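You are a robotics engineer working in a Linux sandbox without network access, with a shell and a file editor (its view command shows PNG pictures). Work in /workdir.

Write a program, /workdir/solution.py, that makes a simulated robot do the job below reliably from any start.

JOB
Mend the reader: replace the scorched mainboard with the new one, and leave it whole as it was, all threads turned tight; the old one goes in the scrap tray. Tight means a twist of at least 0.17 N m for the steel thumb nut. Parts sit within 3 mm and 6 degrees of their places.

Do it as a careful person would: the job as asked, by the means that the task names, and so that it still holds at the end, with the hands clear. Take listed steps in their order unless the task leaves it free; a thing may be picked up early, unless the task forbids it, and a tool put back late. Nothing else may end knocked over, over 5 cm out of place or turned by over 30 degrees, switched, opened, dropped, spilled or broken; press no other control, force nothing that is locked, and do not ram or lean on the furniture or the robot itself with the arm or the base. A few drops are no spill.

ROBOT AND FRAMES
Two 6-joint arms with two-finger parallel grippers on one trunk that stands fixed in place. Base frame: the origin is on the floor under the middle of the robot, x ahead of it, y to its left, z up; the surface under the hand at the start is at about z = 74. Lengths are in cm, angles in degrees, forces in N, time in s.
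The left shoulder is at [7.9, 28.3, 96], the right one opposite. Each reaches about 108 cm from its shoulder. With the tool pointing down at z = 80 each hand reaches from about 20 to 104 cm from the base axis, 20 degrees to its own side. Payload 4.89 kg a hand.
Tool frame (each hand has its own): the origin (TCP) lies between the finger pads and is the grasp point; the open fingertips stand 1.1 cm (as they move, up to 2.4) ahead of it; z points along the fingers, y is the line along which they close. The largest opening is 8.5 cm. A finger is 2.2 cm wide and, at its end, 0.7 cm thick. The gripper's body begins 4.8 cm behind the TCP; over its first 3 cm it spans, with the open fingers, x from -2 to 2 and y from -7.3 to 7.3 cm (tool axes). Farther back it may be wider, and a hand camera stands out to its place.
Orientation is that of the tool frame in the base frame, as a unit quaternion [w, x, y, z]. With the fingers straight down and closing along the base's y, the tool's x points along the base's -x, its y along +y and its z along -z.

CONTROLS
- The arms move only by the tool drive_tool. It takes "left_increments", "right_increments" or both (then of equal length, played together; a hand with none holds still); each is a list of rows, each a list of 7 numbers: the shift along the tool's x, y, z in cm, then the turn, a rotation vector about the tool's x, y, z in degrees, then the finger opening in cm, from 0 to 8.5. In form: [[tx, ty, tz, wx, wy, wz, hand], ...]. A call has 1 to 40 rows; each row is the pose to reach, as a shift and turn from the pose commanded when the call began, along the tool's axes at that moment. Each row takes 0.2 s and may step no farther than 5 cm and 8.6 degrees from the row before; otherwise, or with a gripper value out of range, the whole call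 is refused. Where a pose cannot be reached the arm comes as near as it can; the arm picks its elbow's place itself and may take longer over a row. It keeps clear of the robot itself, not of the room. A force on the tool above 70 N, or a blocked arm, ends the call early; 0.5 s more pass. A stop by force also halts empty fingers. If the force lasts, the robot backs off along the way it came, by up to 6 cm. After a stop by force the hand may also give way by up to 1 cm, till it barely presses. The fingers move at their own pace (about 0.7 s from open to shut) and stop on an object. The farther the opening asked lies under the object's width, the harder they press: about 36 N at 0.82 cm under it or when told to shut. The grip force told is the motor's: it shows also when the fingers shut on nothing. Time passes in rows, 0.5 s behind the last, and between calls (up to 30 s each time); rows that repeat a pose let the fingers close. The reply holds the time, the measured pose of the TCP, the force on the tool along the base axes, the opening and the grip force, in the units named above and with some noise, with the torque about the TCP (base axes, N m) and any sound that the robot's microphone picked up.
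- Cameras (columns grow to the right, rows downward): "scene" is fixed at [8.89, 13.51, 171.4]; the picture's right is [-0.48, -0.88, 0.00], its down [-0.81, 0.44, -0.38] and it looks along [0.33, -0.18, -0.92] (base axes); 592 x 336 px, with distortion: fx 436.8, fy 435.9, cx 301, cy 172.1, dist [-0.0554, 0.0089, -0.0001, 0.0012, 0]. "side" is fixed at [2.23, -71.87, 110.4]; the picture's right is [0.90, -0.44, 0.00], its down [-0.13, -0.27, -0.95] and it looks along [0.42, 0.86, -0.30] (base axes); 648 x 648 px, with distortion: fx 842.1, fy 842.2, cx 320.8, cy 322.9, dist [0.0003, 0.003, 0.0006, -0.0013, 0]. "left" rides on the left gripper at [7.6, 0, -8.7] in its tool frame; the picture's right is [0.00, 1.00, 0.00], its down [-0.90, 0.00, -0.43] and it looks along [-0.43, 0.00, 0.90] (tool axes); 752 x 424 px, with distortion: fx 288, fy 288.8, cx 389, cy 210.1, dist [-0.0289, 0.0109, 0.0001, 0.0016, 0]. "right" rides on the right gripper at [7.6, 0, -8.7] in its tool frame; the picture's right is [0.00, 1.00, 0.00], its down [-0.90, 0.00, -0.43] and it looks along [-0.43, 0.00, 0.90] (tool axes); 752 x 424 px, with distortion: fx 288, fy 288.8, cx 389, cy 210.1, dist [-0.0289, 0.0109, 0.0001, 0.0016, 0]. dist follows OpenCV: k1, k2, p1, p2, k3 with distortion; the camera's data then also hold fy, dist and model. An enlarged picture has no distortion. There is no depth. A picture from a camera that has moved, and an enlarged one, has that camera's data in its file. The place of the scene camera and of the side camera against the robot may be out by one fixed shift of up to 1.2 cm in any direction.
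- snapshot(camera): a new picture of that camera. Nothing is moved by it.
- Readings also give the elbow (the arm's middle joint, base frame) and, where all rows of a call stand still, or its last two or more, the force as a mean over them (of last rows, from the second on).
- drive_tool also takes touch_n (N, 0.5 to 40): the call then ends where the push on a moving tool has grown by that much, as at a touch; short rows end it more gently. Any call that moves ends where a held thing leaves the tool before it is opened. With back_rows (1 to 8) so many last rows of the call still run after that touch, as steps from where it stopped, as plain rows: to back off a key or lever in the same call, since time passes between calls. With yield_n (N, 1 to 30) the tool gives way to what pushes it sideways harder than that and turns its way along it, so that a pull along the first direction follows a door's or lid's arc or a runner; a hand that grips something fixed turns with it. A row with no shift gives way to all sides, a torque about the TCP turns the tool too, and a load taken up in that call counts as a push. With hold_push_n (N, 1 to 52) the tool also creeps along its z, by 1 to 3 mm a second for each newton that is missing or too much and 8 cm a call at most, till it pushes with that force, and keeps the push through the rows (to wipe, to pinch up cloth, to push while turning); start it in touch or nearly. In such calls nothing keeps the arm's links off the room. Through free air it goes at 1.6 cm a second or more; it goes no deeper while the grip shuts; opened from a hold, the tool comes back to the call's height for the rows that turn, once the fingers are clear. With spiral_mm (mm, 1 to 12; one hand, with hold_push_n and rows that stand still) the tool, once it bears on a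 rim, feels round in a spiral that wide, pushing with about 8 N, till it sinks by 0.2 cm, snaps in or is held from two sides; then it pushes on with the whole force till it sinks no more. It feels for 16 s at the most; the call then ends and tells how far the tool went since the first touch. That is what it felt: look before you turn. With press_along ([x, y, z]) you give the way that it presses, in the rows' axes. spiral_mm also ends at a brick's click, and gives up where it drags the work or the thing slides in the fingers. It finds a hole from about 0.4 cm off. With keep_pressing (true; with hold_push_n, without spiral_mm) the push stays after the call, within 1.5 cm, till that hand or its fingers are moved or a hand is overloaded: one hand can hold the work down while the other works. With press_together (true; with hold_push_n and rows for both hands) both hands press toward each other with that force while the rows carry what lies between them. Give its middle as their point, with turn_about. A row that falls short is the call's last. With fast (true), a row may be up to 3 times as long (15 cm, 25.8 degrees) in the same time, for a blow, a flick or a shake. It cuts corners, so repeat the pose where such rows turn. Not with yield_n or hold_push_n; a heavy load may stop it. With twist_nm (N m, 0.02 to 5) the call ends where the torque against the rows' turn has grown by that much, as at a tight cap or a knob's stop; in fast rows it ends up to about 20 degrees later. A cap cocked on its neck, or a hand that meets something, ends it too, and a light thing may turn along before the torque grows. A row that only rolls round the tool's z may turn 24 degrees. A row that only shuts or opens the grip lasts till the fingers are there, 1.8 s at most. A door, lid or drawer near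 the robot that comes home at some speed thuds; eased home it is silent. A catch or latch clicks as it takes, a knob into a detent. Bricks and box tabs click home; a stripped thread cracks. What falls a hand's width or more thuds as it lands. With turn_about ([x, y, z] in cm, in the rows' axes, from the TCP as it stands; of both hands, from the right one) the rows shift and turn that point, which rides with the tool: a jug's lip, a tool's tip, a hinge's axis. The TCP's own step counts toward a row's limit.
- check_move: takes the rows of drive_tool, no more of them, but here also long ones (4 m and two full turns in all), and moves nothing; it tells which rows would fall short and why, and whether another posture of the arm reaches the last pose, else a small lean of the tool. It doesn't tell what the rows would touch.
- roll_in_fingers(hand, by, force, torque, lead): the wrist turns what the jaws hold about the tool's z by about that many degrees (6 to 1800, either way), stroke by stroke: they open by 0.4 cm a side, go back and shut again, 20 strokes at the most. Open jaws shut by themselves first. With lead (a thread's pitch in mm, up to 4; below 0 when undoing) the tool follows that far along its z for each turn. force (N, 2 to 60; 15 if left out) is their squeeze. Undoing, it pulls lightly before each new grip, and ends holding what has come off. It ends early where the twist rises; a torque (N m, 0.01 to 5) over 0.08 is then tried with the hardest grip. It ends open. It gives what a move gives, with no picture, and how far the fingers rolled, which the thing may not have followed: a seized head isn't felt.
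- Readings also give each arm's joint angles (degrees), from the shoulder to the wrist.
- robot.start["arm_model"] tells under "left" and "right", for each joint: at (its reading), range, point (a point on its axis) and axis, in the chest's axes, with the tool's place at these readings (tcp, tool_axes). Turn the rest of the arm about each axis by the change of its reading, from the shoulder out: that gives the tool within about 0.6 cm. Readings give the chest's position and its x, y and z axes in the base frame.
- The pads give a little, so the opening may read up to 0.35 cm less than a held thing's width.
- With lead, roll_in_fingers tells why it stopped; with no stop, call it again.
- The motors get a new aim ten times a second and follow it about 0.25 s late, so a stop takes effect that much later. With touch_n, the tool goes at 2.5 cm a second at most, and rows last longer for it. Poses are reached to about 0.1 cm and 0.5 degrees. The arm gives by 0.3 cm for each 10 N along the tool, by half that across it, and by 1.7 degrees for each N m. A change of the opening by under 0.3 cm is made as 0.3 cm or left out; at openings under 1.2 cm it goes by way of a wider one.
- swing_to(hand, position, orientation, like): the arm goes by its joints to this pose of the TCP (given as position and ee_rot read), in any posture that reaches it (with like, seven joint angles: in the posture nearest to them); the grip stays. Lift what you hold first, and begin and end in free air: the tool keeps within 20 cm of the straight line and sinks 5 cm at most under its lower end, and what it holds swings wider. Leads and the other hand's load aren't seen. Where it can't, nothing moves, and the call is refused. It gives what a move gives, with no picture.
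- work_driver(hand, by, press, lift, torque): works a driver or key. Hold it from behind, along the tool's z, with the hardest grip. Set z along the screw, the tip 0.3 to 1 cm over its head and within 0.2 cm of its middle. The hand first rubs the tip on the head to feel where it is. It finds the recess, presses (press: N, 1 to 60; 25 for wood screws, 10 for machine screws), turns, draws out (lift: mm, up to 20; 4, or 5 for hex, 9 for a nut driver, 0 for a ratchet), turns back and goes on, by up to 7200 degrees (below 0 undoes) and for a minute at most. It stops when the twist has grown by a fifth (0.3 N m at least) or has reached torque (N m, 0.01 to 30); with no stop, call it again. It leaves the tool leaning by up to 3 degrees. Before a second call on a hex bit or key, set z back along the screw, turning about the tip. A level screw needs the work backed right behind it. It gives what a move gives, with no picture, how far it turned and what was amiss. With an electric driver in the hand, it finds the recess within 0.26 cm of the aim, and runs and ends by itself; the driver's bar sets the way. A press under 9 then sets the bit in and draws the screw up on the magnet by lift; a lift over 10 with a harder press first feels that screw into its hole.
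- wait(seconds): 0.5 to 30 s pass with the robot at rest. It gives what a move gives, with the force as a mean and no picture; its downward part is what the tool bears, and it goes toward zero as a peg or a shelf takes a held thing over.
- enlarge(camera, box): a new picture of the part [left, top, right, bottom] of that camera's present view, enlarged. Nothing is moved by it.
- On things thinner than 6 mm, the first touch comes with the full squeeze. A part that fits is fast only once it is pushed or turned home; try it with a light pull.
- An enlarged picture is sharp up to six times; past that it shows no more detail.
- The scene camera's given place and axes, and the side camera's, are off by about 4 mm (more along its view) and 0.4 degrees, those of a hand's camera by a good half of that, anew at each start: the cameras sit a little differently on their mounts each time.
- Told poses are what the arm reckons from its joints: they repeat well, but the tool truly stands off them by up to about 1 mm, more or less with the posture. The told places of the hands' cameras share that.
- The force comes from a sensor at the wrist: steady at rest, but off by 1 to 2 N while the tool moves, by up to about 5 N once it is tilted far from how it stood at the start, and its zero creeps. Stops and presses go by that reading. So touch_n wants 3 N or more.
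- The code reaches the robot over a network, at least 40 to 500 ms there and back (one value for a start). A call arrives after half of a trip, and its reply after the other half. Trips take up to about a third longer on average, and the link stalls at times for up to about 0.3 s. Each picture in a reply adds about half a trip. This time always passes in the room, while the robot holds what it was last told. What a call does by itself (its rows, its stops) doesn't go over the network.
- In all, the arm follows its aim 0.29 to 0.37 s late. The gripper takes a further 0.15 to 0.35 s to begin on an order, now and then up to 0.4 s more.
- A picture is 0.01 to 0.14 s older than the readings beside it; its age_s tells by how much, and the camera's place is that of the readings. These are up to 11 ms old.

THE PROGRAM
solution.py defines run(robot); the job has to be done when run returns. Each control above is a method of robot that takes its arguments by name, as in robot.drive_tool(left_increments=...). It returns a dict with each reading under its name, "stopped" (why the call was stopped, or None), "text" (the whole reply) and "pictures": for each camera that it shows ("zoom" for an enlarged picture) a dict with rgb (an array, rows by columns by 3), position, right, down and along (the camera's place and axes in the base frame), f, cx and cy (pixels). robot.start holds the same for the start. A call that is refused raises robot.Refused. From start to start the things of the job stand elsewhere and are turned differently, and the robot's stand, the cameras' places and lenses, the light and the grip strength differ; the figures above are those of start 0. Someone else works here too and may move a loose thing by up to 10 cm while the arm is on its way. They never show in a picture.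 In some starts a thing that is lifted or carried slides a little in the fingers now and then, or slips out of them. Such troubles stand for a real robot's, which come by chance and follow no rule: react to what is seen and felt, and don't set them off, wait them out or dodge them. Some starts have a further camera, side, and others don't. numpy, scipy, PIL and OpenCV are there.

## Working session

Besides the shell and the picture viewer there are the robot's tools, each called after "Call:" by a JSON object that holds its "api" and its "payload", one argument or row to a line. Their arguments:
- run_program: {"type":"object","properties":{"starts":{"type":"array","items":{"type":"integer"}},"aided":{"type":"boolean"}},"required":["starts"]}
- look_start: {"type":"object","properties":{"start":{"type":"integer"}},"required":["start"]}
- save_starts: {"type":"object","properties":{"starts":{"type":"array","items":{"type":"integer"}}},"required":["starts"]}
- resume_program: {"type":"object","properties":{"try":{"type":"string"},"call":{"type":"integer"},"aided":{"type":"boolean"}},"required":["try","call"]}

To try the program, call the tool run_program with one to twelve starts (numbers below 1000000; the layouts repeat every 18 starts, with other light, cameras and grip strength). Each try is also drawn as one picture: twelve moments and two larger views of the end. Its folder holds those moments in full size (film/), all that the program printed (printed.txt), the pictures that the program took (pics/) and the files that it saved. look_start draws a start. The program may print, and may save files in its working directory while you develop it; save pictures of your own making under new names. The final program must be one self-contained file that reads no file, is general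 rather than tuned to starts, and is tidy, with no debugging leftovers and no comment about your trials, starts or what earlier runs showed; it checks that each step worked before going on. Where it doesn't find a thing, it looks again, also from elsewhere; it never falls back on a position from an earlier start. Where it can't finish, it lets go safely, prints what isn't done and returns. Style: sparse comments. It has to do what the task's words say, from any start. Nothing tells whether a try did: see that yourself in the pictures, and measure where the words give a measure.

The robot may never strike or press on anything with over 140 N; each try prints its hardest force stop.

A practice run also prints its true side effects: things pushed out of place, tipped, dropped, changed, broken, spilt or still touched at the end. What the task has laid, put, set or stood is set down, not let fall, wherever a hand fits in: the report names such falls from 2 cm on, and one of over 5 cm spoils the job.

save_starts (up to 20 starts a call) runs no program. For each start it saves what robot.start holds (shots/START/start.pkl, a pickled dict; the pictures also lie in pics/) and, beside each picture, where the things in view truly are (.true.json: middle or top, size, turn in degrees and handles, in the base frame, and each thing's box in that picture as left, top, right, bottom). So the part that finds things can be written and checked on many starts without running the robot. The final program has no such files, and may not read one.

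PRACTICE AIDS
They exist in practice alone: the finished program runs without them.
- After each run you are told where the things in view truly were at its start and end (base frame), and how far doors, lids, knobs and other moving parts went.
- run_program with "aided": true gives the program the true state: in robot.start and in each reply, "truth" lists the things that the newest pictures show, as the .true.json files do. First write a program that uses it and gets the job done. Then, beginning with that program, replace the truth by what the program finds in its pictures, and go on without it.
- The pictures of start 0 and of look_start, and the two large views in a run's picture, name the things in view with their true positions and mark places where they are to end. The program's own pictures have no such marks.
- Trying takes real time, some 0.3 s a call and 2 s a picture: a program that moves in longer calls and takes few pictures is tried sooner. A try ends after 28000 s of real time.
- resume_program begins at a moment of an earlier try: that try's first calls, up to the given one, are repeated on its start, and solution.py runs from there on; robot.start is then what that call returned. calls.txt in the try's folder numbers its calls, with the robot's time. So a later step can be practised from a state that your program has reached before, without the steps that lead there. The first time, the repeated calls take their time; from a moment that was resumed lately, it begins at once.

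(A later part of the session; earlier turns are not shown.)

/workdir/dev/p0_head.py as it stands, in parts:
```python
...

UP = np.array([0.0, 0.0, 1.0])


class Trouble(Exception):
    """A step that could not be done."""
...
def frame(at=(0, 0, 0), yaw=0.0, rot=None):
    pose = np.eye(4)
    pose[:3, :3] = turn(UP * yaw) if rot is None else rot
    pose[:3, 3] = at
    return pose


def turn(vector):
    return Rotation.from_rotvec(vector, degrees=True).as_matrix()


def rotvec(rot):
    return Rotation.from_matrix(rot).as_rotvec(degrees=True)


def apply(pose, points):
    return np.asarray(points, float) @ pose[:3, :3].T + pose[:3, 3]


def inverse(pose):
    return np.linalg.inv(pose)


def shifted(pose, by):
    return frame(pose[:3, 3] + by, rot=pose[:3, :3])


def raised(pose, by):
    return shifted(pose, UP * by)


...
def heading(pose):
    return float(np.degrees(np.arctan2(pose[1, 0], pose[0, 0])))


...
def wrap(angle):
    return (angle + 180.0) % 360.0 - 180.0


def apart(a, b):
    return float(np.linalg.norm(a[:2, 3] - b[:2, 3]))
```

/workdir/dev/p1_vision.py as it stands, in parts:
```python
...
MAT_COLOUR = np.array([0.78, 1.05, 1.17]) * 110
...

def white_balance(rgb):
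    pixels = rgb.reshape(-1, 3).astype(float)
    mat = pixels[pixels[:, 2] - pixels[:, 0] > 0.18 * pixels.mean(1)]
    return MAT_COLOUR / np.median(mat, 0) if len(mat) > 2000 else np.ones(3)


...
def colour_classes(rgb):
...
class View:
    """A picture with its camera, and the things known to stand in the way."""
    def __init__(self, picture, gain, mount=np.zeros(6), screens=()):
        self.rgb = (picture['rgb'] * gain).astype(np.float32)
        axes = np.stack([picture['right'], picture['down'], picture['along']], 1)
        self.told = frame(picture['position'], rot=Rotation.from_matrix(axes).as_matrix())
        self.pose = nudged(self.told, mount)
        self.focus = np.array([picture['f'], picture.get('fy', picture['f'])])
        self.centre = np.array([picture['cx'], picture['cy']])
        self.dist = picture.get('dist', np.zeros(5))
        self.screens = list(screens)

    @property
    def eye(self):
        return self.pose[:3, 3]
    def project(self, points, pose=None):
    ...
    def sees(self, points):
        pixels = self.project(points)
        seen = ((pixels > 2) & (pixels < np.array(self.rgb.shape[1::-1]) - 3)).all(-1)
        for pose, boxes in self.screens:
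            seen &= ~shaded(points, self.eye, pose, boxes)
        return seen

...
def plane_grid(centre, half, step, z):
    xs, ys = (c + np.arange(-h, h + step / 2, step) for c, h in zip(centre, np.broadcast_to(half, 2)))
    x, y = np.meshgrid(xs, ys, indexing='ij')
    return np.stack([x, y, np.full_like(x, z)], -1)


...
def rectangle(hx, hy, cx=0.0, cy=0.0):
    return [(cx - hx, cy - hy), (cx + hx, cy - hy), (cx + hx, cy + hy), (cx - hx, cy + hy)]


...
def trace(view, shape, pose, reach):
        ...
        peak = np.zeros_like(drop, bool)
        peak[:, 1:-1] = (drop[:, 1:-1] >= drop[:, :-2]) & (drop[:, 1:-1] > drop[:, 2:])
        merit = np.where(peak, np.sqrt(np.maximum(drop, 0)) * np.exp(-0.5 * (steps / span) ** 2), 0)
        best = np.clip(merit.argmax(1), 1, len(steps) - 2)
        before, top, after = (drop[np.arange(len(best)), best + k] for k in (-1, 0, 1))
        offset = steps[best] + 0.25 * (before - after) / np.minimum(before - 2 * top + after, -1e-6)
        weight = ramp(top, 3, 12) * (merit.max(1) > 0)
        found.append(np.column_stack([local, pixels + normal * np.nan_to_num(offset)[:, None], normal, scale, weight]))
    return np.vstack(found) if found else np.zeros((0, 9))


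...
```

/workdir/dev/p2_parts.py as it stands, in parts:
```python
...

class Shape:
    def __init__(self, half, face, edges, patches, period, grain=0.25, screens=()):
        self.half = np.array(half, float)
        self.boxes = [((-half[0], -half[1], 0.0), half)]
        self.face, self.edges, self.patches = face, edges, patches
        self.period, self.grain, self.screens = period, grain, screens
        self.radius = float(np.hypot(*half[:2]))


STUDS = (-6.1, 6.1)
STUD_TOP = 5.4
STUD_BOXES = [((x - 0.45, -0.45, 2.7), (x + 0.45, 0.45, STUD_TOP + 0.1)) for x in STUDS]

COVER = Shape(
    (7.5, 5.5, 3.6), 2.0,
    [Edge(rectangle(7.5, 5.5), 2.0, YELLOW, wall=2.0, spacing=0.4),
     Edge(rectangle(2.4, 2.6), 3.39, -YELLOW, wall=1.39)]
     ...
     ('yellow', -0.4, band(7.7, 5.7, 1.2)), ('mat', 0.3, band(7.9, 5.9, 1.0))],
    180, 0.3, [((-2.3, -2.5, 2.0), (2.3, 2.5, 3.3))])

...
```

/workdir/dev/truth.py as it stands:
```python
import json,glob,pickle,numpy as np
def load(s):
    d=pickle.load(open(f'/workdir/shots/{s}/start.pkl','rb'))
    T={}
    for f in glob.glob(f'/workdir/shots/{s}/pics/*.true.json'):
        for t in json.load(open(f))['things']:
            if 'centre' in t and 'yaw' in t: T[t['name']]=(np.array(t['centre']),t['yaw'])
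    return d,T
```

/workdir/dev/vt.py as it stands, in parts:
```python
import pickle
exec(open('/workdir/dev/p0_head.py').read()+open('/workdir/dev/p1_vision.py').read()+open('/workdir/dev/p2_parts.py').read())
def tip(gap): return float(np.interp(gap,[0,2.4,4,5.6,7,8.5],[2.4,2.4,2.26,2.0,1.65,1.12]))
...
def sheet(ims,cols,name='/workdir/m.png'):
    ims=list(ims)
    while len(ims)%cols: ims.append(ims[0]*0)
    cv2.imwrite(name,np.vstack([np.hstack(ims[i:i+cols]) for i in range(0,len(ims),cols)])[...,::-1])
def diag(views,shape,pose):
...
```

View /workdir/m.png

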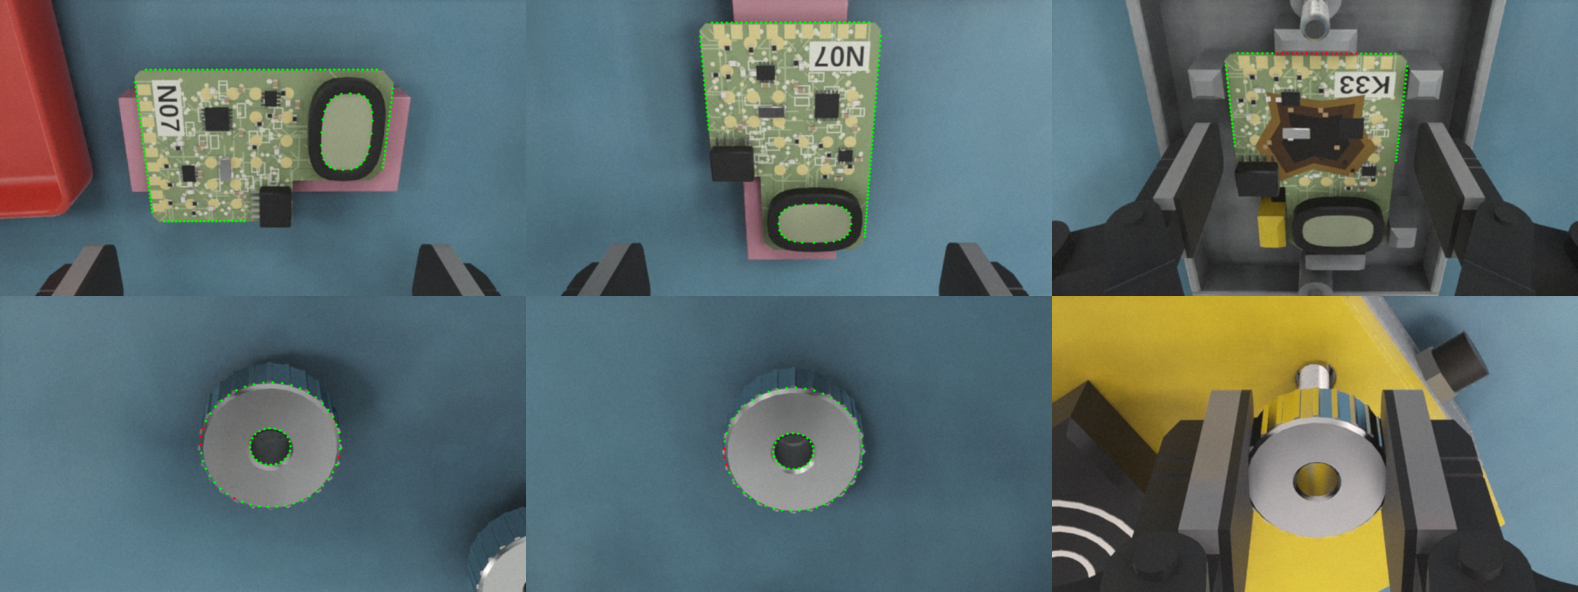

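```bash
cd /workdir/dev; python - <<'E'
from truth import load
for s in range(18):
    d,T=load(s)
    print(s,*['%s %s %d'%(n[:6],T[n][0][:2],T[n][1]) if n in T else 'none' for n in ('yellow cover','mainboard','scrap tray','leaflet')],sep=' | ')
E
cat > t5.py <<'E'
from vt import *
from truth import load
ims=[]
for s in (0,3,6,9,11,15,16,17,5):
    d,T=load(s); pic=d['pictures']['scene']; v=View(pic,white_balance(pic['rgb']))
    im=np.clip(v.rgb,0,255).astype('u1').copy()
    if 'leaflet' in T:
        c,y=T['leaflet']; P=frame([c[0],c[1],74],y)
        pts=apply(P,[(-21,-9.65,0),(21,-9.65,0),(21,9.65,26.5),(-21,9.65,26.5)])
        cv2.polylines(im,[v.project(pts).astype('i')],True,(255,0,0),1)
    ims.append(cv2.resize(im,(520,295),interpolation=cv2.INTER_AREA))
sheet(ims,3)
E
python t5.py
```

```text
0 | yellow [39.7 15.1] -117 | mainbo [40.  -5.5] -3 | scrap  [ 36.  -20.3] -90 | leafle [72.7 16.3] -74
1 | yellow [63.5  9.8] -109 | mainbo [ 74.4 -18.9] 8 | scrap  [ 51.  -20.3] -90 | leafle [90.7  4.8] -88
2 | yellow [36.7 20. ] -48 | mainbo [ 44.4 -17.4] 1 | scrap  [42.8 -1.7] -173 | leafle [71.9  2.4] -82
3 | yellow [44.7  7.1] -134 | mainbo [ 53.4 -10.9] -1 | scrap  [ 36.  -20.3] -90 | leafle [71.8  7.1] -97
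4 | yellow [42.5 11.3] -79 | mainbo [49.6 -9.3] 8 | scrap  [ 36.  -20.3] -90 | leafle [70.1  0.1] -95
5 | yellow [38.6  9.2] -144 | mainbo [ 55.4 -15.4] -9 | scrap  [ 36.  -20.3] -90 | leafle [66.5 16.5] -100
6 | yellow [64.1 20.6] -117 | mainbo [ 69.  -23.6] -9 | scrap  [69.1 -2.6] -21 | none
7 | yellow [67.3  9.6] -119 | mainbo [ 69.5 -22.5] -15 | scrap  [ 56.  -20.3] -90 | leafle [89.8  5.5] -92
8 | yellow [66.9 13.2] -80 | mainbo [68.4 -9.4] 11 | scrap  [ 56.  -20.3] -90 | leafle [94.9 -1.6] -103
9 | yellow [61.  13.5] -102 | mainbo [ 84.5 -14.4] 28 | scrap  [ 56.  -20.3] -90 | leafle [85. 15.] -77
10 | yellow [65.9 14.9] -99 | mainbo [ 73.3 -11.6] -17 | scrap  [ 56.  -20.3] -90 | leafle [92.2 14.7] -80
11 | yellow [78.2  1.5] -123 | mainbo [ 98.6 -20.1] -16 | scrap  [ 76.  -20.3] -90 | none
12 | yellow [52.3 13. ] -111 | mainbo [65.4 -8.4] 12 | scrap  [ 49.7 -13.9] 92 | leafle [84.5  2.9] -79
13 | yellow [40.1 15.8] -95 | mainbo [54.  -9.4] -24 | scrap  [38.6 -9. ] 18 | leafle [74.2  7. ] -80
14 | yellow [62.8 15.3] -83 | mainbo [ 68.1 -14.2] 2 | scrap  [53.5 -9. ] -40 | leafle [84.6 -3.7] -84
15 | yellow [86.9  1. ] -95 | mainbo [ 87.8 -19.6] 10 | scrap  [ 76.  -20.3] -90 | none
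16 | yellow [50.  11.6] -83 | mainbo [51.5 -9.6] -22 | scrap  [34.5 -0.4] -91 | leafle [70.5  0.6] -84
17 | yellow [70.8 17.8] -93 | mainbo [ 77.3 -10.2] -26 | scrap  [ 61.  -20.3] -90 | none
```

View /workdir/m.png

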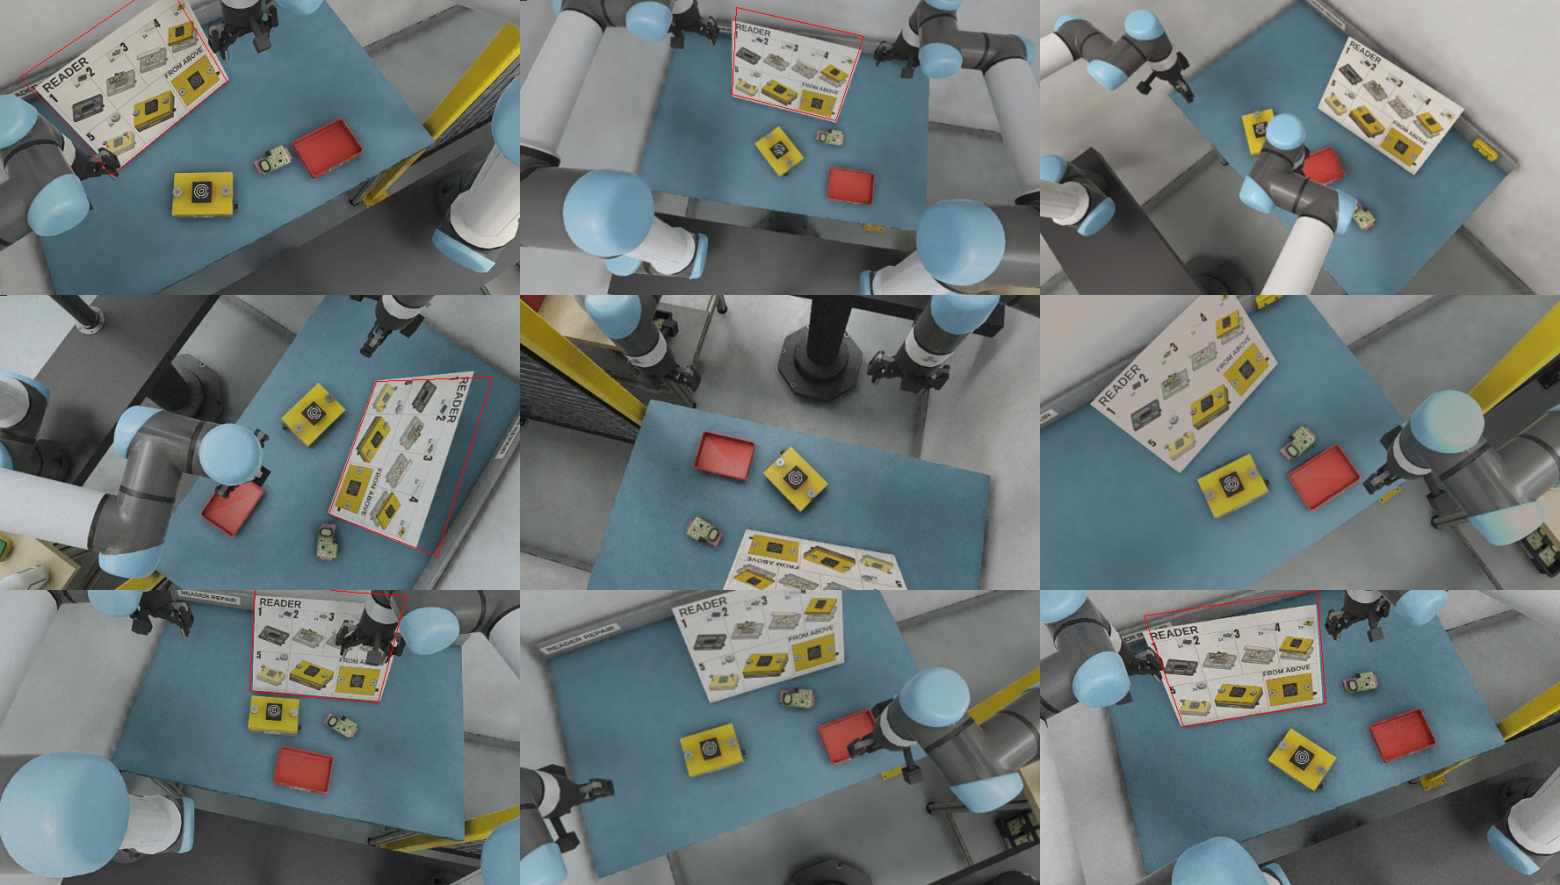

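```bash
cd /workdir; grep -n -B4 -A7 "torque grew" runs/011_start0/printed.txt | cut -c1-200 | head -40; sed -n 1,30p runs/005_start0/printed.txt | cut -c1-150 | tail -9;  sed -n 88,100p runs/005_start0/printed.txt | cut -c1-150; grep -h -o "stopped in row.*" runs/005_start0/printed.txt | head -1; head -30 runs/010_start0/calls.txt | tail -5
```

```text
25-    [('reader', [39.3, 14.6, 76.7], -116.0, 0), ('yellow', [39.5, 15.2, 78.1], -116.0, 2), ('steel ', [36.9, 9.7, 78.8], 55.0, 0)]
26-grip 826.8 [36.94  9.66 80.78] yaw 176.4 gap 3.44 gf 0.0 F [ 0.4 -0.2  0.5] T [ 0.03  0.09 -0.02]  
27-roll -319 830.5 [36.9   9.69 80.79] yaw 136.3 gap 3.44 gf 0.2 F [0.9 0.2 1. ] T [-0.02  0.16 -0.03]  
28-grip 832.0 [36.91  9.69 80.8 ] yaw 136.2 gap 2.37 gf 36.0 F [ 0.9 -0.1  1.1] T [-0.01  0.18 -0.02]  
29:roll 320 833.2 [36.9   9.69 80.75] yaw 115.0 gap 2.32 gf 36.1 F [ 1.2 -0.6  0.6] T [ 0.04  0.21 -0.14] stopped in row 3 (left hand): the torque grew by the amount asked; the 
30-    [('reader', [39.3, 14.6, 76.7], -116.0, 0), ('yellow', [39.5, 15.2, 78.1], -116.0, 2), ('steel ', [36.8, 9.7, 78.8], 40.0, 0)]
31-grip 835.9 [36.91  9.69 80.75] yaw 116.0 gap 3.4 gf 0.0 F [ 1.1 -0.5  0.4] T [ 0.08  0.18 -0.02]  
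32-roll 44 837.2 [36.89  9.68 80.75] yaw 71.0 gap 3.4 gf 0.1 F [0.8 0.1 1.1] T [ 0.    0.14 -0.04]  
33-grip 838.6 [36.9   9.68 80.76] yaw 71.0 gap 2.39 gf 35.6 F [ 1.  -0.3  1.3] T [ 0.01  0.14 -0.05]  
34-t 840.0 [36.89  9.69 80.69] yaw 67.3 gap 2.39 gf 35.6 F [-2.4  1.3 18.4] T [0.21 0.25 0.  ]  
35-    [('reader', [39.2, 14.6, 76.7], -116.0, 0), ('yellow', [39.5, 15.2, 78.1], -116.0, 2), ('steel ', [36.8, 9.7, 78.8], 39.0, 0)]
36-t 841.5 [36.88  9.67 80.58] yaw 63.3 gap 2.37 gf 36.2 F [-2.2  2.6 17. ] T [0.01 0.22 0.03]  
   T {'name': 'reader housing', 'centre': [39.4, 14.6, 76.7], 'size': [16.3, 11.0, 5.4], 'yaw': -116.0, 'tilt': 0, 'foot_top_z': [74.0, 79.4]}
roll -5 223.5 [36.99  9.67 80.5 ] yaw -173.7 gap 2.32 gf 35.3 F [ 1.  -1.5  0.6] T [ 0.05  0.12 -0.03] None ["left joints allow a turn about the tool'
   T {'name': 'reader housing', 'centre': [39.4, 14.6, 76.7], 'size': [16.3, 11.0, 5.4], 'yaw': -116.0, 'tilt': 0, 'foot_top_z': [74.0, 79.4]}
roll -280 226.9 [36.99  9.71 80.58] yaw 106.5 gap 2.32 gf 35.6 F [ 0.1 -0.4  0.1] T [ 0.07  0.01 -0.02] None ["left joints allow a turn about the tool
[28.8, 14.5, 0.0, 131.2, 145.8, 90.1, 135.3]
   T {'name': 'reader housing', 'centre': [39.4, 14.6, 76.7], 'size': [16.3, 11.0, 5.4], 'yaw': -116.0, 'tilt': 0, 'foot_top_z': [74.0, 79.4]}
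   T {'name': 'steel thumb nut', 'centre': [39.8, 30.0, 74.7], 'size': [2.4, 2.4, 1.5], 'yaw': -180.0, 'tilt': 0, 'foot_top_z': [74.0, 75.5]}
   T {'name': 'steel thumb nut', 'centre': [37.0, 9.7, 78.8], 'size': [2.4, 2.4, 1.5], 'yaw': -177.0, 'tilt': 0, 'foot_top_z': [78.1, 79.6]}
go 228.5 [36.98  9.71 80.58] yaw 106.5 gap 2.32 gf 36.6 F [-0.3  0.4  0.5] T [ 0.02  0.03 -0.02] stopped in row 3 (left hand): the force on the tool c
   T {'name': 'steel thumb nut', 'centre': [39.8, 30.0, 74.7], 'size': [2.4, 2.4, 1.5], 'yaw': -180.0, 'tilt': 0, 'foot_top_z': [74.0, 75.5]}
   T {'name': 'steel thumb nut', 'centre': [36.9, 9.7, 79.3], 'size': [2.4, 2.4, 1.5], 'yaw': -178.0, 'tilt': 0, 'foot_top_z': [78.6, 80.1]}
go 306.0 [36.96  9.68 81.13] yaw 106.3 gap 2.32 gf 36.1 F [0.1 0.3 0.4] T [ 0.05  0.11 -0.03] stopped in row 3 (left hand): the force on the tool chan
go 307.2 [36.97  9.68 81.13] yaw 106.3 gap 2.32 gf 35.4 F [-0.3  0.   0.5] T [ 0.07  0.07 -0.02] None ["left joints allow a turn about the tool's z of
grip 308.6 [36.97  9.68 81.13] yaw 106.3 gap 3.6 gf 0.0 F [ 0.8 -0.1  0.7] T [ 0.03  0.11 -0.01] None ["left joints allow a turn about the tool's z of
roll 300 312.1 [36.94  9.67 81.13] yaw 166.3 gap 3.6 gf 0.2 F [ 0.3 -0.5  1. ] T [ 0.06  0.05 -0.02] None ["left joints allow a turn about the tool's 
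grip 313.5 [37.02  9.66 81.14] yaw 166.3 gap 2.32 gf 35.9 F [ 0.2 -0.6  0.7] T [ 0.11  0.02 -0.02] None ["left joints allow a turn about the tool's z 
roll -300 317.0 [37.    9.66 81.16] yaw 106.7 gap 2.32 gf 35.3 F [0.4 0.2 0.7] T [-0.09  0.07 -0.02] None ["left joints allow a turn about the tool's 
[28.9, 13.6, 0.0, 131.0, 144.7, 90.2, 135.6]
   T {'name': 'reader housing', 'centre': [39.3, 14.6, 76.7], 'size': [16.3, 11.0, 5.4], 'yaw': -116.0, 'tilt': 0, 'foot_top_z': [74.0, 79.4]}
   T {'name': 'steel thumb nut', 'centre': [39.8, 30.0, 74.7], 'size': [2.4, 2.4, 1.5], 'yaw': -180.0, 'tilt': 0, 'foot_top_z': [74.0, 75.5]}
   T {'name': 'steel thumb nut', 'centre': [36.9, 9.8, 79.4], 'size': [2.4, 2.4, 1.5], 'yaw': 122.0, 'tilt': 0, 'foot_top_z': [78.6, 80.1]}
go 319.2 [36.97  9.65 81.71] yaw 106.5 gap 2.32 gf 36.3 F [ 0.1 -1.   0.4] T [0.14 0.02 0.01] None ["left joints allow a turn about the tool's z of: [
stopped in row 7 (left hand): the force on the tool changed by as much as was asked; the commanded pose now lies on the row's line, as far along as the tool got ["left joints allow a turn about the tool's z of: [170.0, -170.0]", "stopped in row 7 (left hand): the force on the tool changed by as much as was asked; the commanded pose now lies on the row's line, as far along as the tool got"]
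26 215.2 s drive_tool
27 217.7 s drive_tool
28 219.3 s drive_tool
29 220.3 s drive_tool
30 221.4 s drive_tool
```

```bash
cd /workdir/dev; cat >> p2_parts.py <<'E'

# The leaflet leans on a stand; its origin is the middle of its foot, y points to the back.
SHEET = frame(rot=turn([63.0, 0, 0]))
SHEET_HALF, SHEET_HIGH, STAND_DEEP = 21.0, 29.7, 19.5


def find_leaflet(view, table_z):
    """The pose at which paper lies inside the sheet's outline and the mat just outside it."""
    classes = colour_classes(cv2.GaussianBlur(view.rgb, (0, 0), 1.0))
    paper = np.minimum(classes['grey'] + classes['yellow'] + classes['dark'], 1) - 2 * classes['mat']
    across, upward = np.linspace(-20, 20, 21), np.linspace(1.5, 20, 10)

    def border(margin):
        return [(u, -margin, 0) for u in across] + [(s * (SHEET_HALF + margin), v, 0) for s in (-1, 1) for v in upward]

    probes = [(paper, border(-0.7) + border(-2.5), 1.0), (classes['mat'], border(0.7) + border(2.5), 1.0),
              (classes['yellow'], [(u, v, 0) for u in across for v in (3, 6, 9)], 2.0)]

    def best_of(centre, half, step, yaws):
        places = plane_grid(centre, half, step, table_z).reshape(-1, 1, 3)
        scores = np.zeros((len(yaws), len(places)))
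        for row, yaw in zip(scores, yaws):
            for layer, points, weight in probes:
                pixels = view.project(places + apply(frame(yaw=yaw) @ SHEET, points)).astype(np.float32)
                row += weight * cv2.remap(layer, pixels[..., 0], pixels[..., 1], cv2.INTER_LINEAR).mean(1)
        i, j = np.unravel_index(scores.argmax(), scores.shape)
        return frame(places[j, 0], yaws[i]), scores[i, j]

    pose, _ = best_of((78, 0), (42, 42), 2.0, np.arange(-150, -29, 6.0))
    return best_of(pose[:2, 3], 3.0, 0.3, heading(pose) + np.arange(-6, 6.1, 1.0))
E
cat > t6.py <<'E'
from vt import *
from truth import load
import time
for s in range(0,54):
    d,T=load(s); pic=d['pictures']['scene']; v=View(pic,white_balance(pic['rgb']))
    t=time.time(); P,sc=find_leaflet(v,74)
    if 'leaflet' in T:
        c,y=T['leaflet']; Q=frame([c[0],c[1],74],y)@frame([0,-9.65,0]); E=inverse(Q)@P
        print(s,'err',E[:2,3].round(1),round(heading(E),1),'%.2f'%sc,end=' | ')
    else: print(s,'AT',P[:2,3].round(1),round(heading(P)),'%.2f'%sc,end=' | ')
    if s%3==2: print()
print(time.time()-t)
E
python t6.py
```

```text
0 err [1.2 0.3] -0.0 2.38 | 1 err [-1.2 -0.2] 0.0 2.44 | 2 err [-0.2 -0.6] 1.0 1.80 | 
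3 err [ 0.4 -0.8] 1.0 2.53 | 4 err [ 0.7 -0.1] -0.0 2.67 | 5 err [-0.8  0.6] -0.0 2.64 | 
6 AT [89.1 -4.9] -80 2.52 | 7 err [0.7 0.1] 1.0 2.66 | 8 err [-1.4 -0.1] -0.0 2.33 | 
9 err [-0.1 -0.5] 0.0 2.61 | 10 err [-0.1 -0.4] 0.0 2.64 | 11 AT [93.1 12. ] -86 2.38 | 
12 err [-0.3  0.4] 1.0 2.42 | 13 err [-0.3  0.5] 0.0 2.34 | 14 err [-0.6  0.8] -0.0 2.53 | 
15 AT [105.7  -7.7] -70 2.58 | 16 err [0.9 0.7] 1.0 2.55 | 17 AT [84.  -7.1] -92 2.61 | 
18 err [0.9 0.3] -0.0 2.58 | 19 AT [82.3  4.9] -87 2.68 | 20 err [-0.1 -0.6] -0.0 2.12 | 
21 err [ 0.  -0.5] 1.0 2.47 | 22 err [0.6 1. ] -1.0 2.63 | 23 err [-0.4  0. ] 2.0 2.26 | 
24 err [-0.3 -0.1] 0.0 2.36 | 25 err [0.8 1.3] 1.0 2.65 | 26 AT [84.3  0.6] -102 2.54 | 
27 err [0.3 0.3] 0.0 2.55 | 28 AT [82.6 12.6] -80 2.66 | 29 AT [94.6 13.4] -87 2.67 | 
30 err [ 0.2 -0.5] 1.0 2.52 | 31 err [-0.2  0.8] 2.0 1.59 | 32 err [-0.1 -0.2] -1.0 2.47 | 
33 AT [104.9  -8.6] -71 2.62 | 34 err [5.3 0.2] -0.0 2.06 | 35 err [-0.  -0.6] 0.0 2.62 | 
36 err [-1.1 -1.5] 1.0 2.41 | 37 err [-0.7 -1.3] 1.0 2.66 | 38 err [0.1 1.1] 1.0 2.62 | 
39 err [ 0.1 -0.8] 1.0 2.38 | 40 err [0.6 0.4] -0.0 2.54 | 41 err [-0.1 -0.2] 2.0 2.48 | 
42 AT [88.  -4.9] -80 2.60 | 43 err [0.3 0.2] 1.0 2.58 | 44 err [-1.4 -0.1] -0.0 2.24 | 
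45 err [0.3 0.3] 0.0 2.64 | 46 err [-0.1 -0.4] 0.0 2.35 | 47 AT [94.3 11.7] -86 2.61 | 
48 err [1.2 0.8] -0.0 2.60 | 49 err [ 1.1 -1.2] 0.0 2.35 | 50 err [-0.7  0.2] -0.0 2.05 | 
51 AT [105.4  -8.6] -70 2.27 | 52 err [ 0.2 -0.1] -0.0 2.47 | 53 AT [84.8 -7.2] -92 2.54 | 
0.7676291465759277
```

```bash
cd /workdir/dev; python - <<'E'
s=open('p0_head.py').read()
s=s.replace("UP = np.array([0.0, 0.0, 1.0])\n","UP = np.array([0.0, 0.0, 1.0])\nTABLE = 74.0\n")
s=s.replace("""def apart(a, b):""","""def levelled(pose, z):
    return frame([*pose[:2, 3], z], heading(pose))


def apart(a, b):""")
open('p0_head.py','w').write(s)

s=open('p1_vision.py').read()
s=s.replace("""def white_balance(rgb):
    pixels = rgb.reshape(-1, 3).astype(float)
    mat = pixels[pixels[:, 2] - pixels[:, 0] > 0.18 * pixels.mean(1)]
    return MAT_COLOUR / np.median(mat, 0) if len(mat) > 2000 else np.ones(3)
""","""def white_balance(rgb, otherwise=np.ones(3)):
    pixels = rgb[::2, ::2].reshape(-1, 3).astype(float)
    light = pixels.mean(1)
    mat = pixels[(pixels[:, 2] - pixels[:, 0] > 0.18 * light) & (light > 45)]
    return MAT_COLOUR / np.median(mat, 0) if len(mat) > 0.04 * len(pixels) else otherwise
""")
s=s.replace("""        self.screens = list(screens)

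    @property""","""        self.screens = list(screens)
        self.size = np.array(self.rgb.shape[1::-1])

    @property""")
s=s.replace("(pixels < np.array(self.rgb.shape[1::-1]) - 3)","(pixels < self.size - 3)")
s=s.replace("""    return np.vstack(found)""","""    return np.vstack(found)""")
open('p1_vision.py','w').write(s)

s=open('p2_parts.py').read()
s=s.replace('''class Shape:
    def __init__(self, half, face, edges, patches, period, grain=0.25, screens=()):
        self.half = np.array(half, float)
        self.boxes = [((-half[0], -half[1], 0.0), half)]
        self.face, self.edges, self.patches = face, edges, patches
        self.period, self.grain, self.screens = period, grain, screens
        self.radius = float(np.hypot(*half[:2]))
''','''class Shape:
    """size: half length, half width and height; face: the height at which its colour patches lie;
    period: the turn after which it looks the same; screens: boxes of it that hide its own edges."""

    def __init__(self, size, face, edges, patches, period, grain, screens=(), boxes=None):
        self.size, self.face, self.edges, self.patches = size, face, edges, patches
        self.period, self.grain, self.screens = period, grain, screens
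        self.boxes = boxes or [((-size[0], -size[1], 0.0), size)]
        self.corners = np.array([(x, y, z) for x, y in rectangle(*size[:2]) for z in (0.0, face)])
        self.radius = float(np.hypot(*size[:2]))

    def distance(self, pose, points):
        """How far points lie outside the footprint, seen from above."""
        outside = abs(apply(inverse(levelled(pose, 0)), points)[..., :2]) - self.size[:2]
        return np.linalg.norm(np.maximum(outside, 0), axis=-1)
''')
s=s.replace("180, 0.3, [((-2.3, -2.5, 2.0), (2.3, 2.5, 3.3))])","180, 0.3, [((-2.3, -2.5, 2.0), (2.3, 2.5, 3.3))],\n    [((-7.6, -5.6, -0.1), (7.6, 5.6, 2.1)), ((-2.4, -2.6, 2.0), (2.4, 2.6, 3.6))])")
a=s.index("def find_leaflet")
s=s[:a]+'''def find_leaflet(views):
    """The pose at which paper lies inside the sheet's outline and the mat just outside it."""
    across, upward = np.linspace(-20, 20, 21), np.linspace(1.5, 20, 10)

    def border(margin):
        return [(u, -margin, 0) for u in across] + [(s * (SHEET_HALF + margin), v, 0) for s in (-1, 1) for v in upward]

    probes = []
    for view in views:
        classes = colour_classes(cv2.GaussianBlur(view.rgb, (0, 0), 1.0))
        paper = np.minimum(classes['grey'] + classes['yellow'] + classes['dark'], 1) - 2 * classes['mat']
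        probes += [(view, paper, border(-0.7) + border(-2.5)), (view, classes['mat'], border(0.7) + border(2.5)),
                   (view, 2 * classes['yellow'], [(u, v, 0) for u in across for v in (3, 6, 9)])]

    def best_of(centre, half, step, yaws):
        places = plane_grid(centre, half, step, TABLE).reshape(-1, 1, 3)
        scores = np.zeros((len(yaws), len(places)))
        for row, yaw in zip(scores, yaws):
            for view, layer, points in probes:
                pixels = view.project(places + apply(frame(yaw=yaw) @ SHEET, points)).astype(np.float32)
                row += cv2.remap(layer, pixels[..., 0], pixels[..., 1], cv2.INTER_LINEAR).mean(1)
        i, j = np.unravel_index(scores.argmax(), scores.shape)
        return frame(places[j, 0], yaws[i])

    pose = best_of((78, 0), (42, 42), 2.0, np.arange(-150, -29, 6.0))
    return best_of(pose[:2, 3], 3.0, 0.3, heading(pose) + np.arange(-6, 6.1, 1.0))


def leaflet_distance(leaflet, points):
    local = apply(inverse(leaflet), points)
    before = apply(inverse(SHEET), local)[:, 2]
    outside = np.stack([abs(local[:, 0]) - SHEET_HALF, before, local[:, 1] - STAND_DEEP], 1)
    above = local[:, 2] - SHEET_HIGH * SHEET[2, 1]
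    return np.maximum(np.linalg.norm(np.maximum(outside, 0), axis=1) + np.minimum(outside.max(1), 0), above)
'''
open('p2_parts.py','w').write(s)
E
cat > p3_arm.py <<'E'


# ---------------------------------------------------------------- the arms

DOWN = np.diag([-1.0, 1.0, -1.0])
CAMERA = frame((7.6, 0, -8.7), rot=turn([0, -25.5, 0]) @ turn(UP * 90))
UPPER_ARM, FOREARM, WRIST_LINK, WRIST_OFFSET, HAND_LENGTH = 42.5, 39.2, 10.0, 13.4, 24.2
REACH = 81.2
WRIST_RANGE = 165.0
CARRY = TABLE + 6.3
FENCE = -51.0


def fingertip(gap):
    """How far the fingertips stand ahead of the TCP."""
    return float(np.interp(gap, [2.4, 4, 5.6, 7, 8.5], [2.42, 2.28, 2.01, 1.67, 1.15]))


def hand_boxes(gap):
    end, half = fingertip(gap), gap / 2
    boxes = [((-3.8, -4.5, -20), (3.8, 4.5, -4.8))]
    for x, inner, outer, back, front in ((1.25, half - 0.05, half + 1.6, end - 4, end + 0.08),
                                         (2.1, min(half, 1.2), 7.5, -6, end - 3.4)):
        boxes += [((-x, inner, back), (x, outer, front)), ((-x, -outer, back), (x, -inner, front))]
    return boxes


def pointing_down(yaw, lean=0.0):
    return turn(UP * yaw) @ DOWN @ turn([0, lean, 0])


def tool_yaw(pose):
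    return float(np.degrees(np.arctan2(-pose[0, 1], pose[1, 1])))


class Arm:
    def __init__(self, robot, side):
        self.robot, self.side = robot, side
        self.sign = 1 if side == 'left' else -1
        self.shoulder = np.array([6.0, 42.0 * self.sign, 96.0])
        self.rest_at = (42.0, 46.0, 102.0) if side == 'left' else (42.0, -27.0, 102.0)
        picture = robot.start['pictures'][side]
        self.gain = white_balance(picture['rgb'])
        self.lens = View(picture, self.gain)
        self.mount, self.calibrated = np.zeros(6), False
        self.leaflet = None
        self.load, self.hold = None, None
        self.read(robot.start)
        self.opening = self.free_opening = min(self.gap, 8.5)

    def read(self, reply):
        w, x, y, z = reply[self.side + '_ee_rot']
        self.pose = frame(reply[self.side + '_position'], rot=Rotation.from_quat([x, y, z, w]).as_matrix())
        self.gap = reply[self.side + '_finger_gap']
        self.squeeze = reply[self.side + '_grasp_force']
        self.torque = np.array(reply[self.side + '_torque'])

    def links(self, pose):
        """The bearing of the arm's plane, the wrist's middle and the forearm's end."""
        wrist = pose[:3, 3] - HAND_LENGTH * pose[:3, 2]
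        x, y, _ = wrist - self.shoulder
        bearing = np.arctan2(y, x) + self.sign * np.arcsin(min(WRIST_OFFSET / np.hypot(x, y), 1))
        normal = np.array([-np.sin(bearing), np.cos(bearing), 0])
        link = np.cross(pose[:3, 2], normal)
        end = wrist - WRIST_LINK * link / np.linalg.norm(link) + self.sign * WRIST_OFFSET * normal
        return float(np.degrees(bearing)), wrist, end

    def stretch(self, pose):
        return float(np.linalg.norm(self.links(pose)[2] - self.shoulder))

    def wrist_angle(self, pose):
        return wrap(tool_yaw(pose) - self.links(pose)[0])

    def with_wrist_at(self, pose, angle):
        return frame(pose[:3, 3], rot=turn(UP * (angle - self.wrist_angle(pose))) @ pose[:3, :3])

    def pulled_in(self, pose):
        inward = (self.shoulder - pose[:3, 3]) * [1, 1, 0]
        while self.stretch(pose) > REACH:
            pose = shifted(pose, 0.3 * inward / np.linalg.norm(inward))
        return pose

    def room(self, pose):
        """The least gap between the arm, with its load, and the leaflet or the fence."""
        _, wrist, end = self.links(pose)
        balls = np.array([(0, -4.5, 0.5, 1.3), (0, 4.5, 0.5, 1.3), (0, -5.1, -4.5, 2.2), (0, 5.1, -4.5, 2.2),
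                          (0, 0, -7, 4.2), (0, 0, -13, 4.2), (0, 0, -19, 4.2), (7.9, 0, -10, 3.2)])
        points = [apply(pose, balls[:, :3]), [wrist, (wrist + end) / 2, end, end + 0.15 * (self.shoulder - end)]]
        if self.load:
            points.append(apply(pose @ self.hold, self.load.shape.corners))
        points = np.vstack(points)
        radii = np.concatenate([balls[:, 3], [5.5, 5.5, 4.5, 4.5], np.zeros(len(points) - len(balls) - 4)])
        return float((np.minimum(leaflet_distance(self.leaflet, points), points[:, 1] - FENCE) - radii).min())

    def lifted(self, pose):
        """The pose, raised till fingers and load pass over all that lies on the table."""
        points = [(x, y, 2.42) for x in (-1.1, 1.1) for y in (-3, 3)]
        if self.load:
            points += list(apply(self.hold, self.load.shape.corners))
        return raised(pose, max(0.0, CARRY - apply(pose, points)[:, 2].min()))

    def grips(self, part):
        return self.squeeze > 5 and abs(self.gap - part.grip.width) < 0.45

    def let_go(self):
        part, self.load = self.load, None
        part.pose, part.holder = self.pose @ self.hold, None

    def drive(self, rows, **options):
        """Play the rows; tell whether a touch or twist that was asked for ended them."""
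        try:
            reply = self.robot.drive_tool(**{self.side + '_increments': rows}, **options)
        except self.robot.Refused as refusal:
            raise Trouble(f'a move was refused: {refusal}')
        self.read(reply)
        if self.load and not self.grips(self.load):
            part = self.load
            self.let_go()
            part.pose = levelled(part.pose, TABLE)
            raise Trouble(f'the {part.name} slipped from the fingers')
        if reply['stopped'] and not options:
            raise Trouble(f'the {self.side} arm was stopped')
        return bool(reply['stopped'])

    def follow(self, poses, **options):
        while poses:
            rows = []
            for pose in poses[:40]:
                step = inverse(self.pose) @ pose
                turned = rotvec(step[:3, :3])
                if np.linalg.norm(turned) > 165:
                    break
                rows.append([*step[:3, 3].tolist(), *turned.tolist(), self.opening])
            if self.drive(rows, **options):
                return True
            poses = poses[len(rows):]
            if poses and np.linalg.norm(poses[0][:3, 3] - self.pose[:3, 3]) > 4.9:
                raise Trouble(f'the {self.side} arm fell short')
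        return False

    def course(self, start, goal, step=None):
        """Poses along a straight line, rolling the way the wrist allows; eased unless a step is given."""
        roll = self.wrist_angle(goal) - self.wrist_angle(start) + self.links(goal)[0] - self.links(start)[0]
        lean = rotvec(turn(-UP * roll) @ goal[:3, :3] @ start[:3, :3].T)
        shift = goal[:3, 3] - start[:3, 3]
        rows = max(np.linalg.norm(shift) / (step or 2.7), (abs(roll) + np.linalg.norm(lean)) / 5.2)
        times = np.linspace(0, 1, int(np.ceil(rows)) + 2)[1:]
        if step is None:
            times = times * times * (3 - 2 * times)
        return [frame(start[:3, 3] + t * shift, rot=turn(UP * roll * t) @ turn(lean * t) @ start[:3, :3]) for t in times]

    def travel(self, goal):
        """Rise clear, and go to the goal or to over it, round the front of the leaflet if need be."""
        start, goal = self.lifted(self.pose), self.pulled_in(self.lifted(goal))
        wanted = min(3.0, self.room(start), self.room(goal)) - 0.2
        best, best_room = None, -np.inf
        for back in (0, 6, 12, 18, 26):
            stops = [self.pose, self.pulled_in(start), goal]
            if back:
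                away = [shifted(pose, -min(back, max(pose[0, 3] - 32, 0)) * self.leaflet[:3, 1]) for pose in stops[1:]]
                stops[2:2] = [self.pulled_in(pose) for pose in away]
            path = [pose for a, b in zip(stops, stops[1:]) if not np.allclose(a, b) for pose in self.course(a, b)]
            room = min(self.room(pose) for pose in path + [goal])
            if room > best_room:
                best, best_room = path, room
            if room >= wanted:
                break
        if best_room < min(0.0, self.room(self.pose)) - 0.5:
            raise Trouble(f'the {self.side} arm has no free way')
        self.follow(best + [goal])
        if np.linalg.norm(goal[:3, 3] - self.pose[:3, 3]) > 1.0:
            raise Trouble(f'the {self.side} arm fell short')

    def align(self, goal):
        for _ in range(2):
            error = inverse(self.pose) @ goal
            if np.linalg.norm(error[:3, 3]) < 0.05 and np.linalg.norm(rotvec(error[:3, :3])) < 0.3:
                break
            self.follow(self.course(self.pose, goal, 0.6))

    def feel(self, goal, step, force):
        """Go slowly toward the goal; tell whether something was met."""
        return self.follow(self.course(self.pose, goal, step), touch_n=force)

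    def press_options(self, force):
        return {'hold_push_n': force, 'press_along': (-UP @ self.pose[:3, :3]).tolist()}

    def set_fingers(self, opening):
        self.opening = opening
        self.drive([[0, 0, 0, 0, 0, 0, opening]])

    def roll(self, angle, step, advance=0.0, **options):
        """Turn about the tool's axis, clockwise from above, going ahead by the advance."""
        count = min(40, max(1, int(np.ceil(abs(angle) / step))))
        rows = [[0, 0, advance * k / count, 0, 0, angle * k / count, self.opening] for k in range(1, count + 1)]
        return self.drive(rows, **options)

    def rest(self):
        pose = frame(self.rest_at, rot=DOWN)
        if not self.load and np.linalg.norm(self.pose[:3, 3] - self.rest_at) > 2:
            self.travel(pose)

    def viewpoint(self, shape, pose, rot):
        """A tool pose from which a part is seen whole, clear of the fingers and the load."""
        middle = apply(pose, UP * shape.face)
        tool = frame(middle + UP * (0 if self.load else 8), rot=rot)
        tool = self.lifted(tool)
        camera = tool @ CAMERA
        ray = camera[:3, :3] @ [0, -0.64, 1]
        near = camera[:3, 3] + ray * (middle[2] - camera[2, 3]) / ray[2]
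        ahead = np.cross(rot[:, 1], -UP)
        extent = max(5.4, ((apply(pose, shape.corners) - middle) @ ahead).max())
        return shifted(tool, middle + extent * ahead - near)

    def look(self, points=None, at_load=False):
        """A picture of the hand's camera, enlarged about the points if there are any."""
        if points is None:
            picture = self.robot.snapshot(camera=self.side)['pictures'][self.side]
            self.gain = white_balance(picture['rgb'], self.gain)
        else:
            size = self.lens.size
            pixels = np.clip(self.lens.project(points, self.pose @ CAMERA), 0, size)
            low, high = pixels.min(0) - 22, pixels.max(0) + 22
            half = size * np.clip(((high - low) / size).max(), 0.22, 0.98) / 2
            middle = np.clip((low + high) / 2, half, size - half)
            box = [int(v) for v in (*(middle - half), *(middle + half))]
            picture = self.robot.enlarge(camera=self.side, box=box)['pictures']['zoom']
        view = View(picture, self.gain, self.mount)
        view.tool = view.told @ inverse(CAMERA)
        view.screens = [(view.tool, hand_boxes(self.gap))]
        if self.load and not at_load:
            view.screens.append((view.tool @ self.hold, self.load.shape.boxes))
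        return view
E
```

```text
(no output)
```

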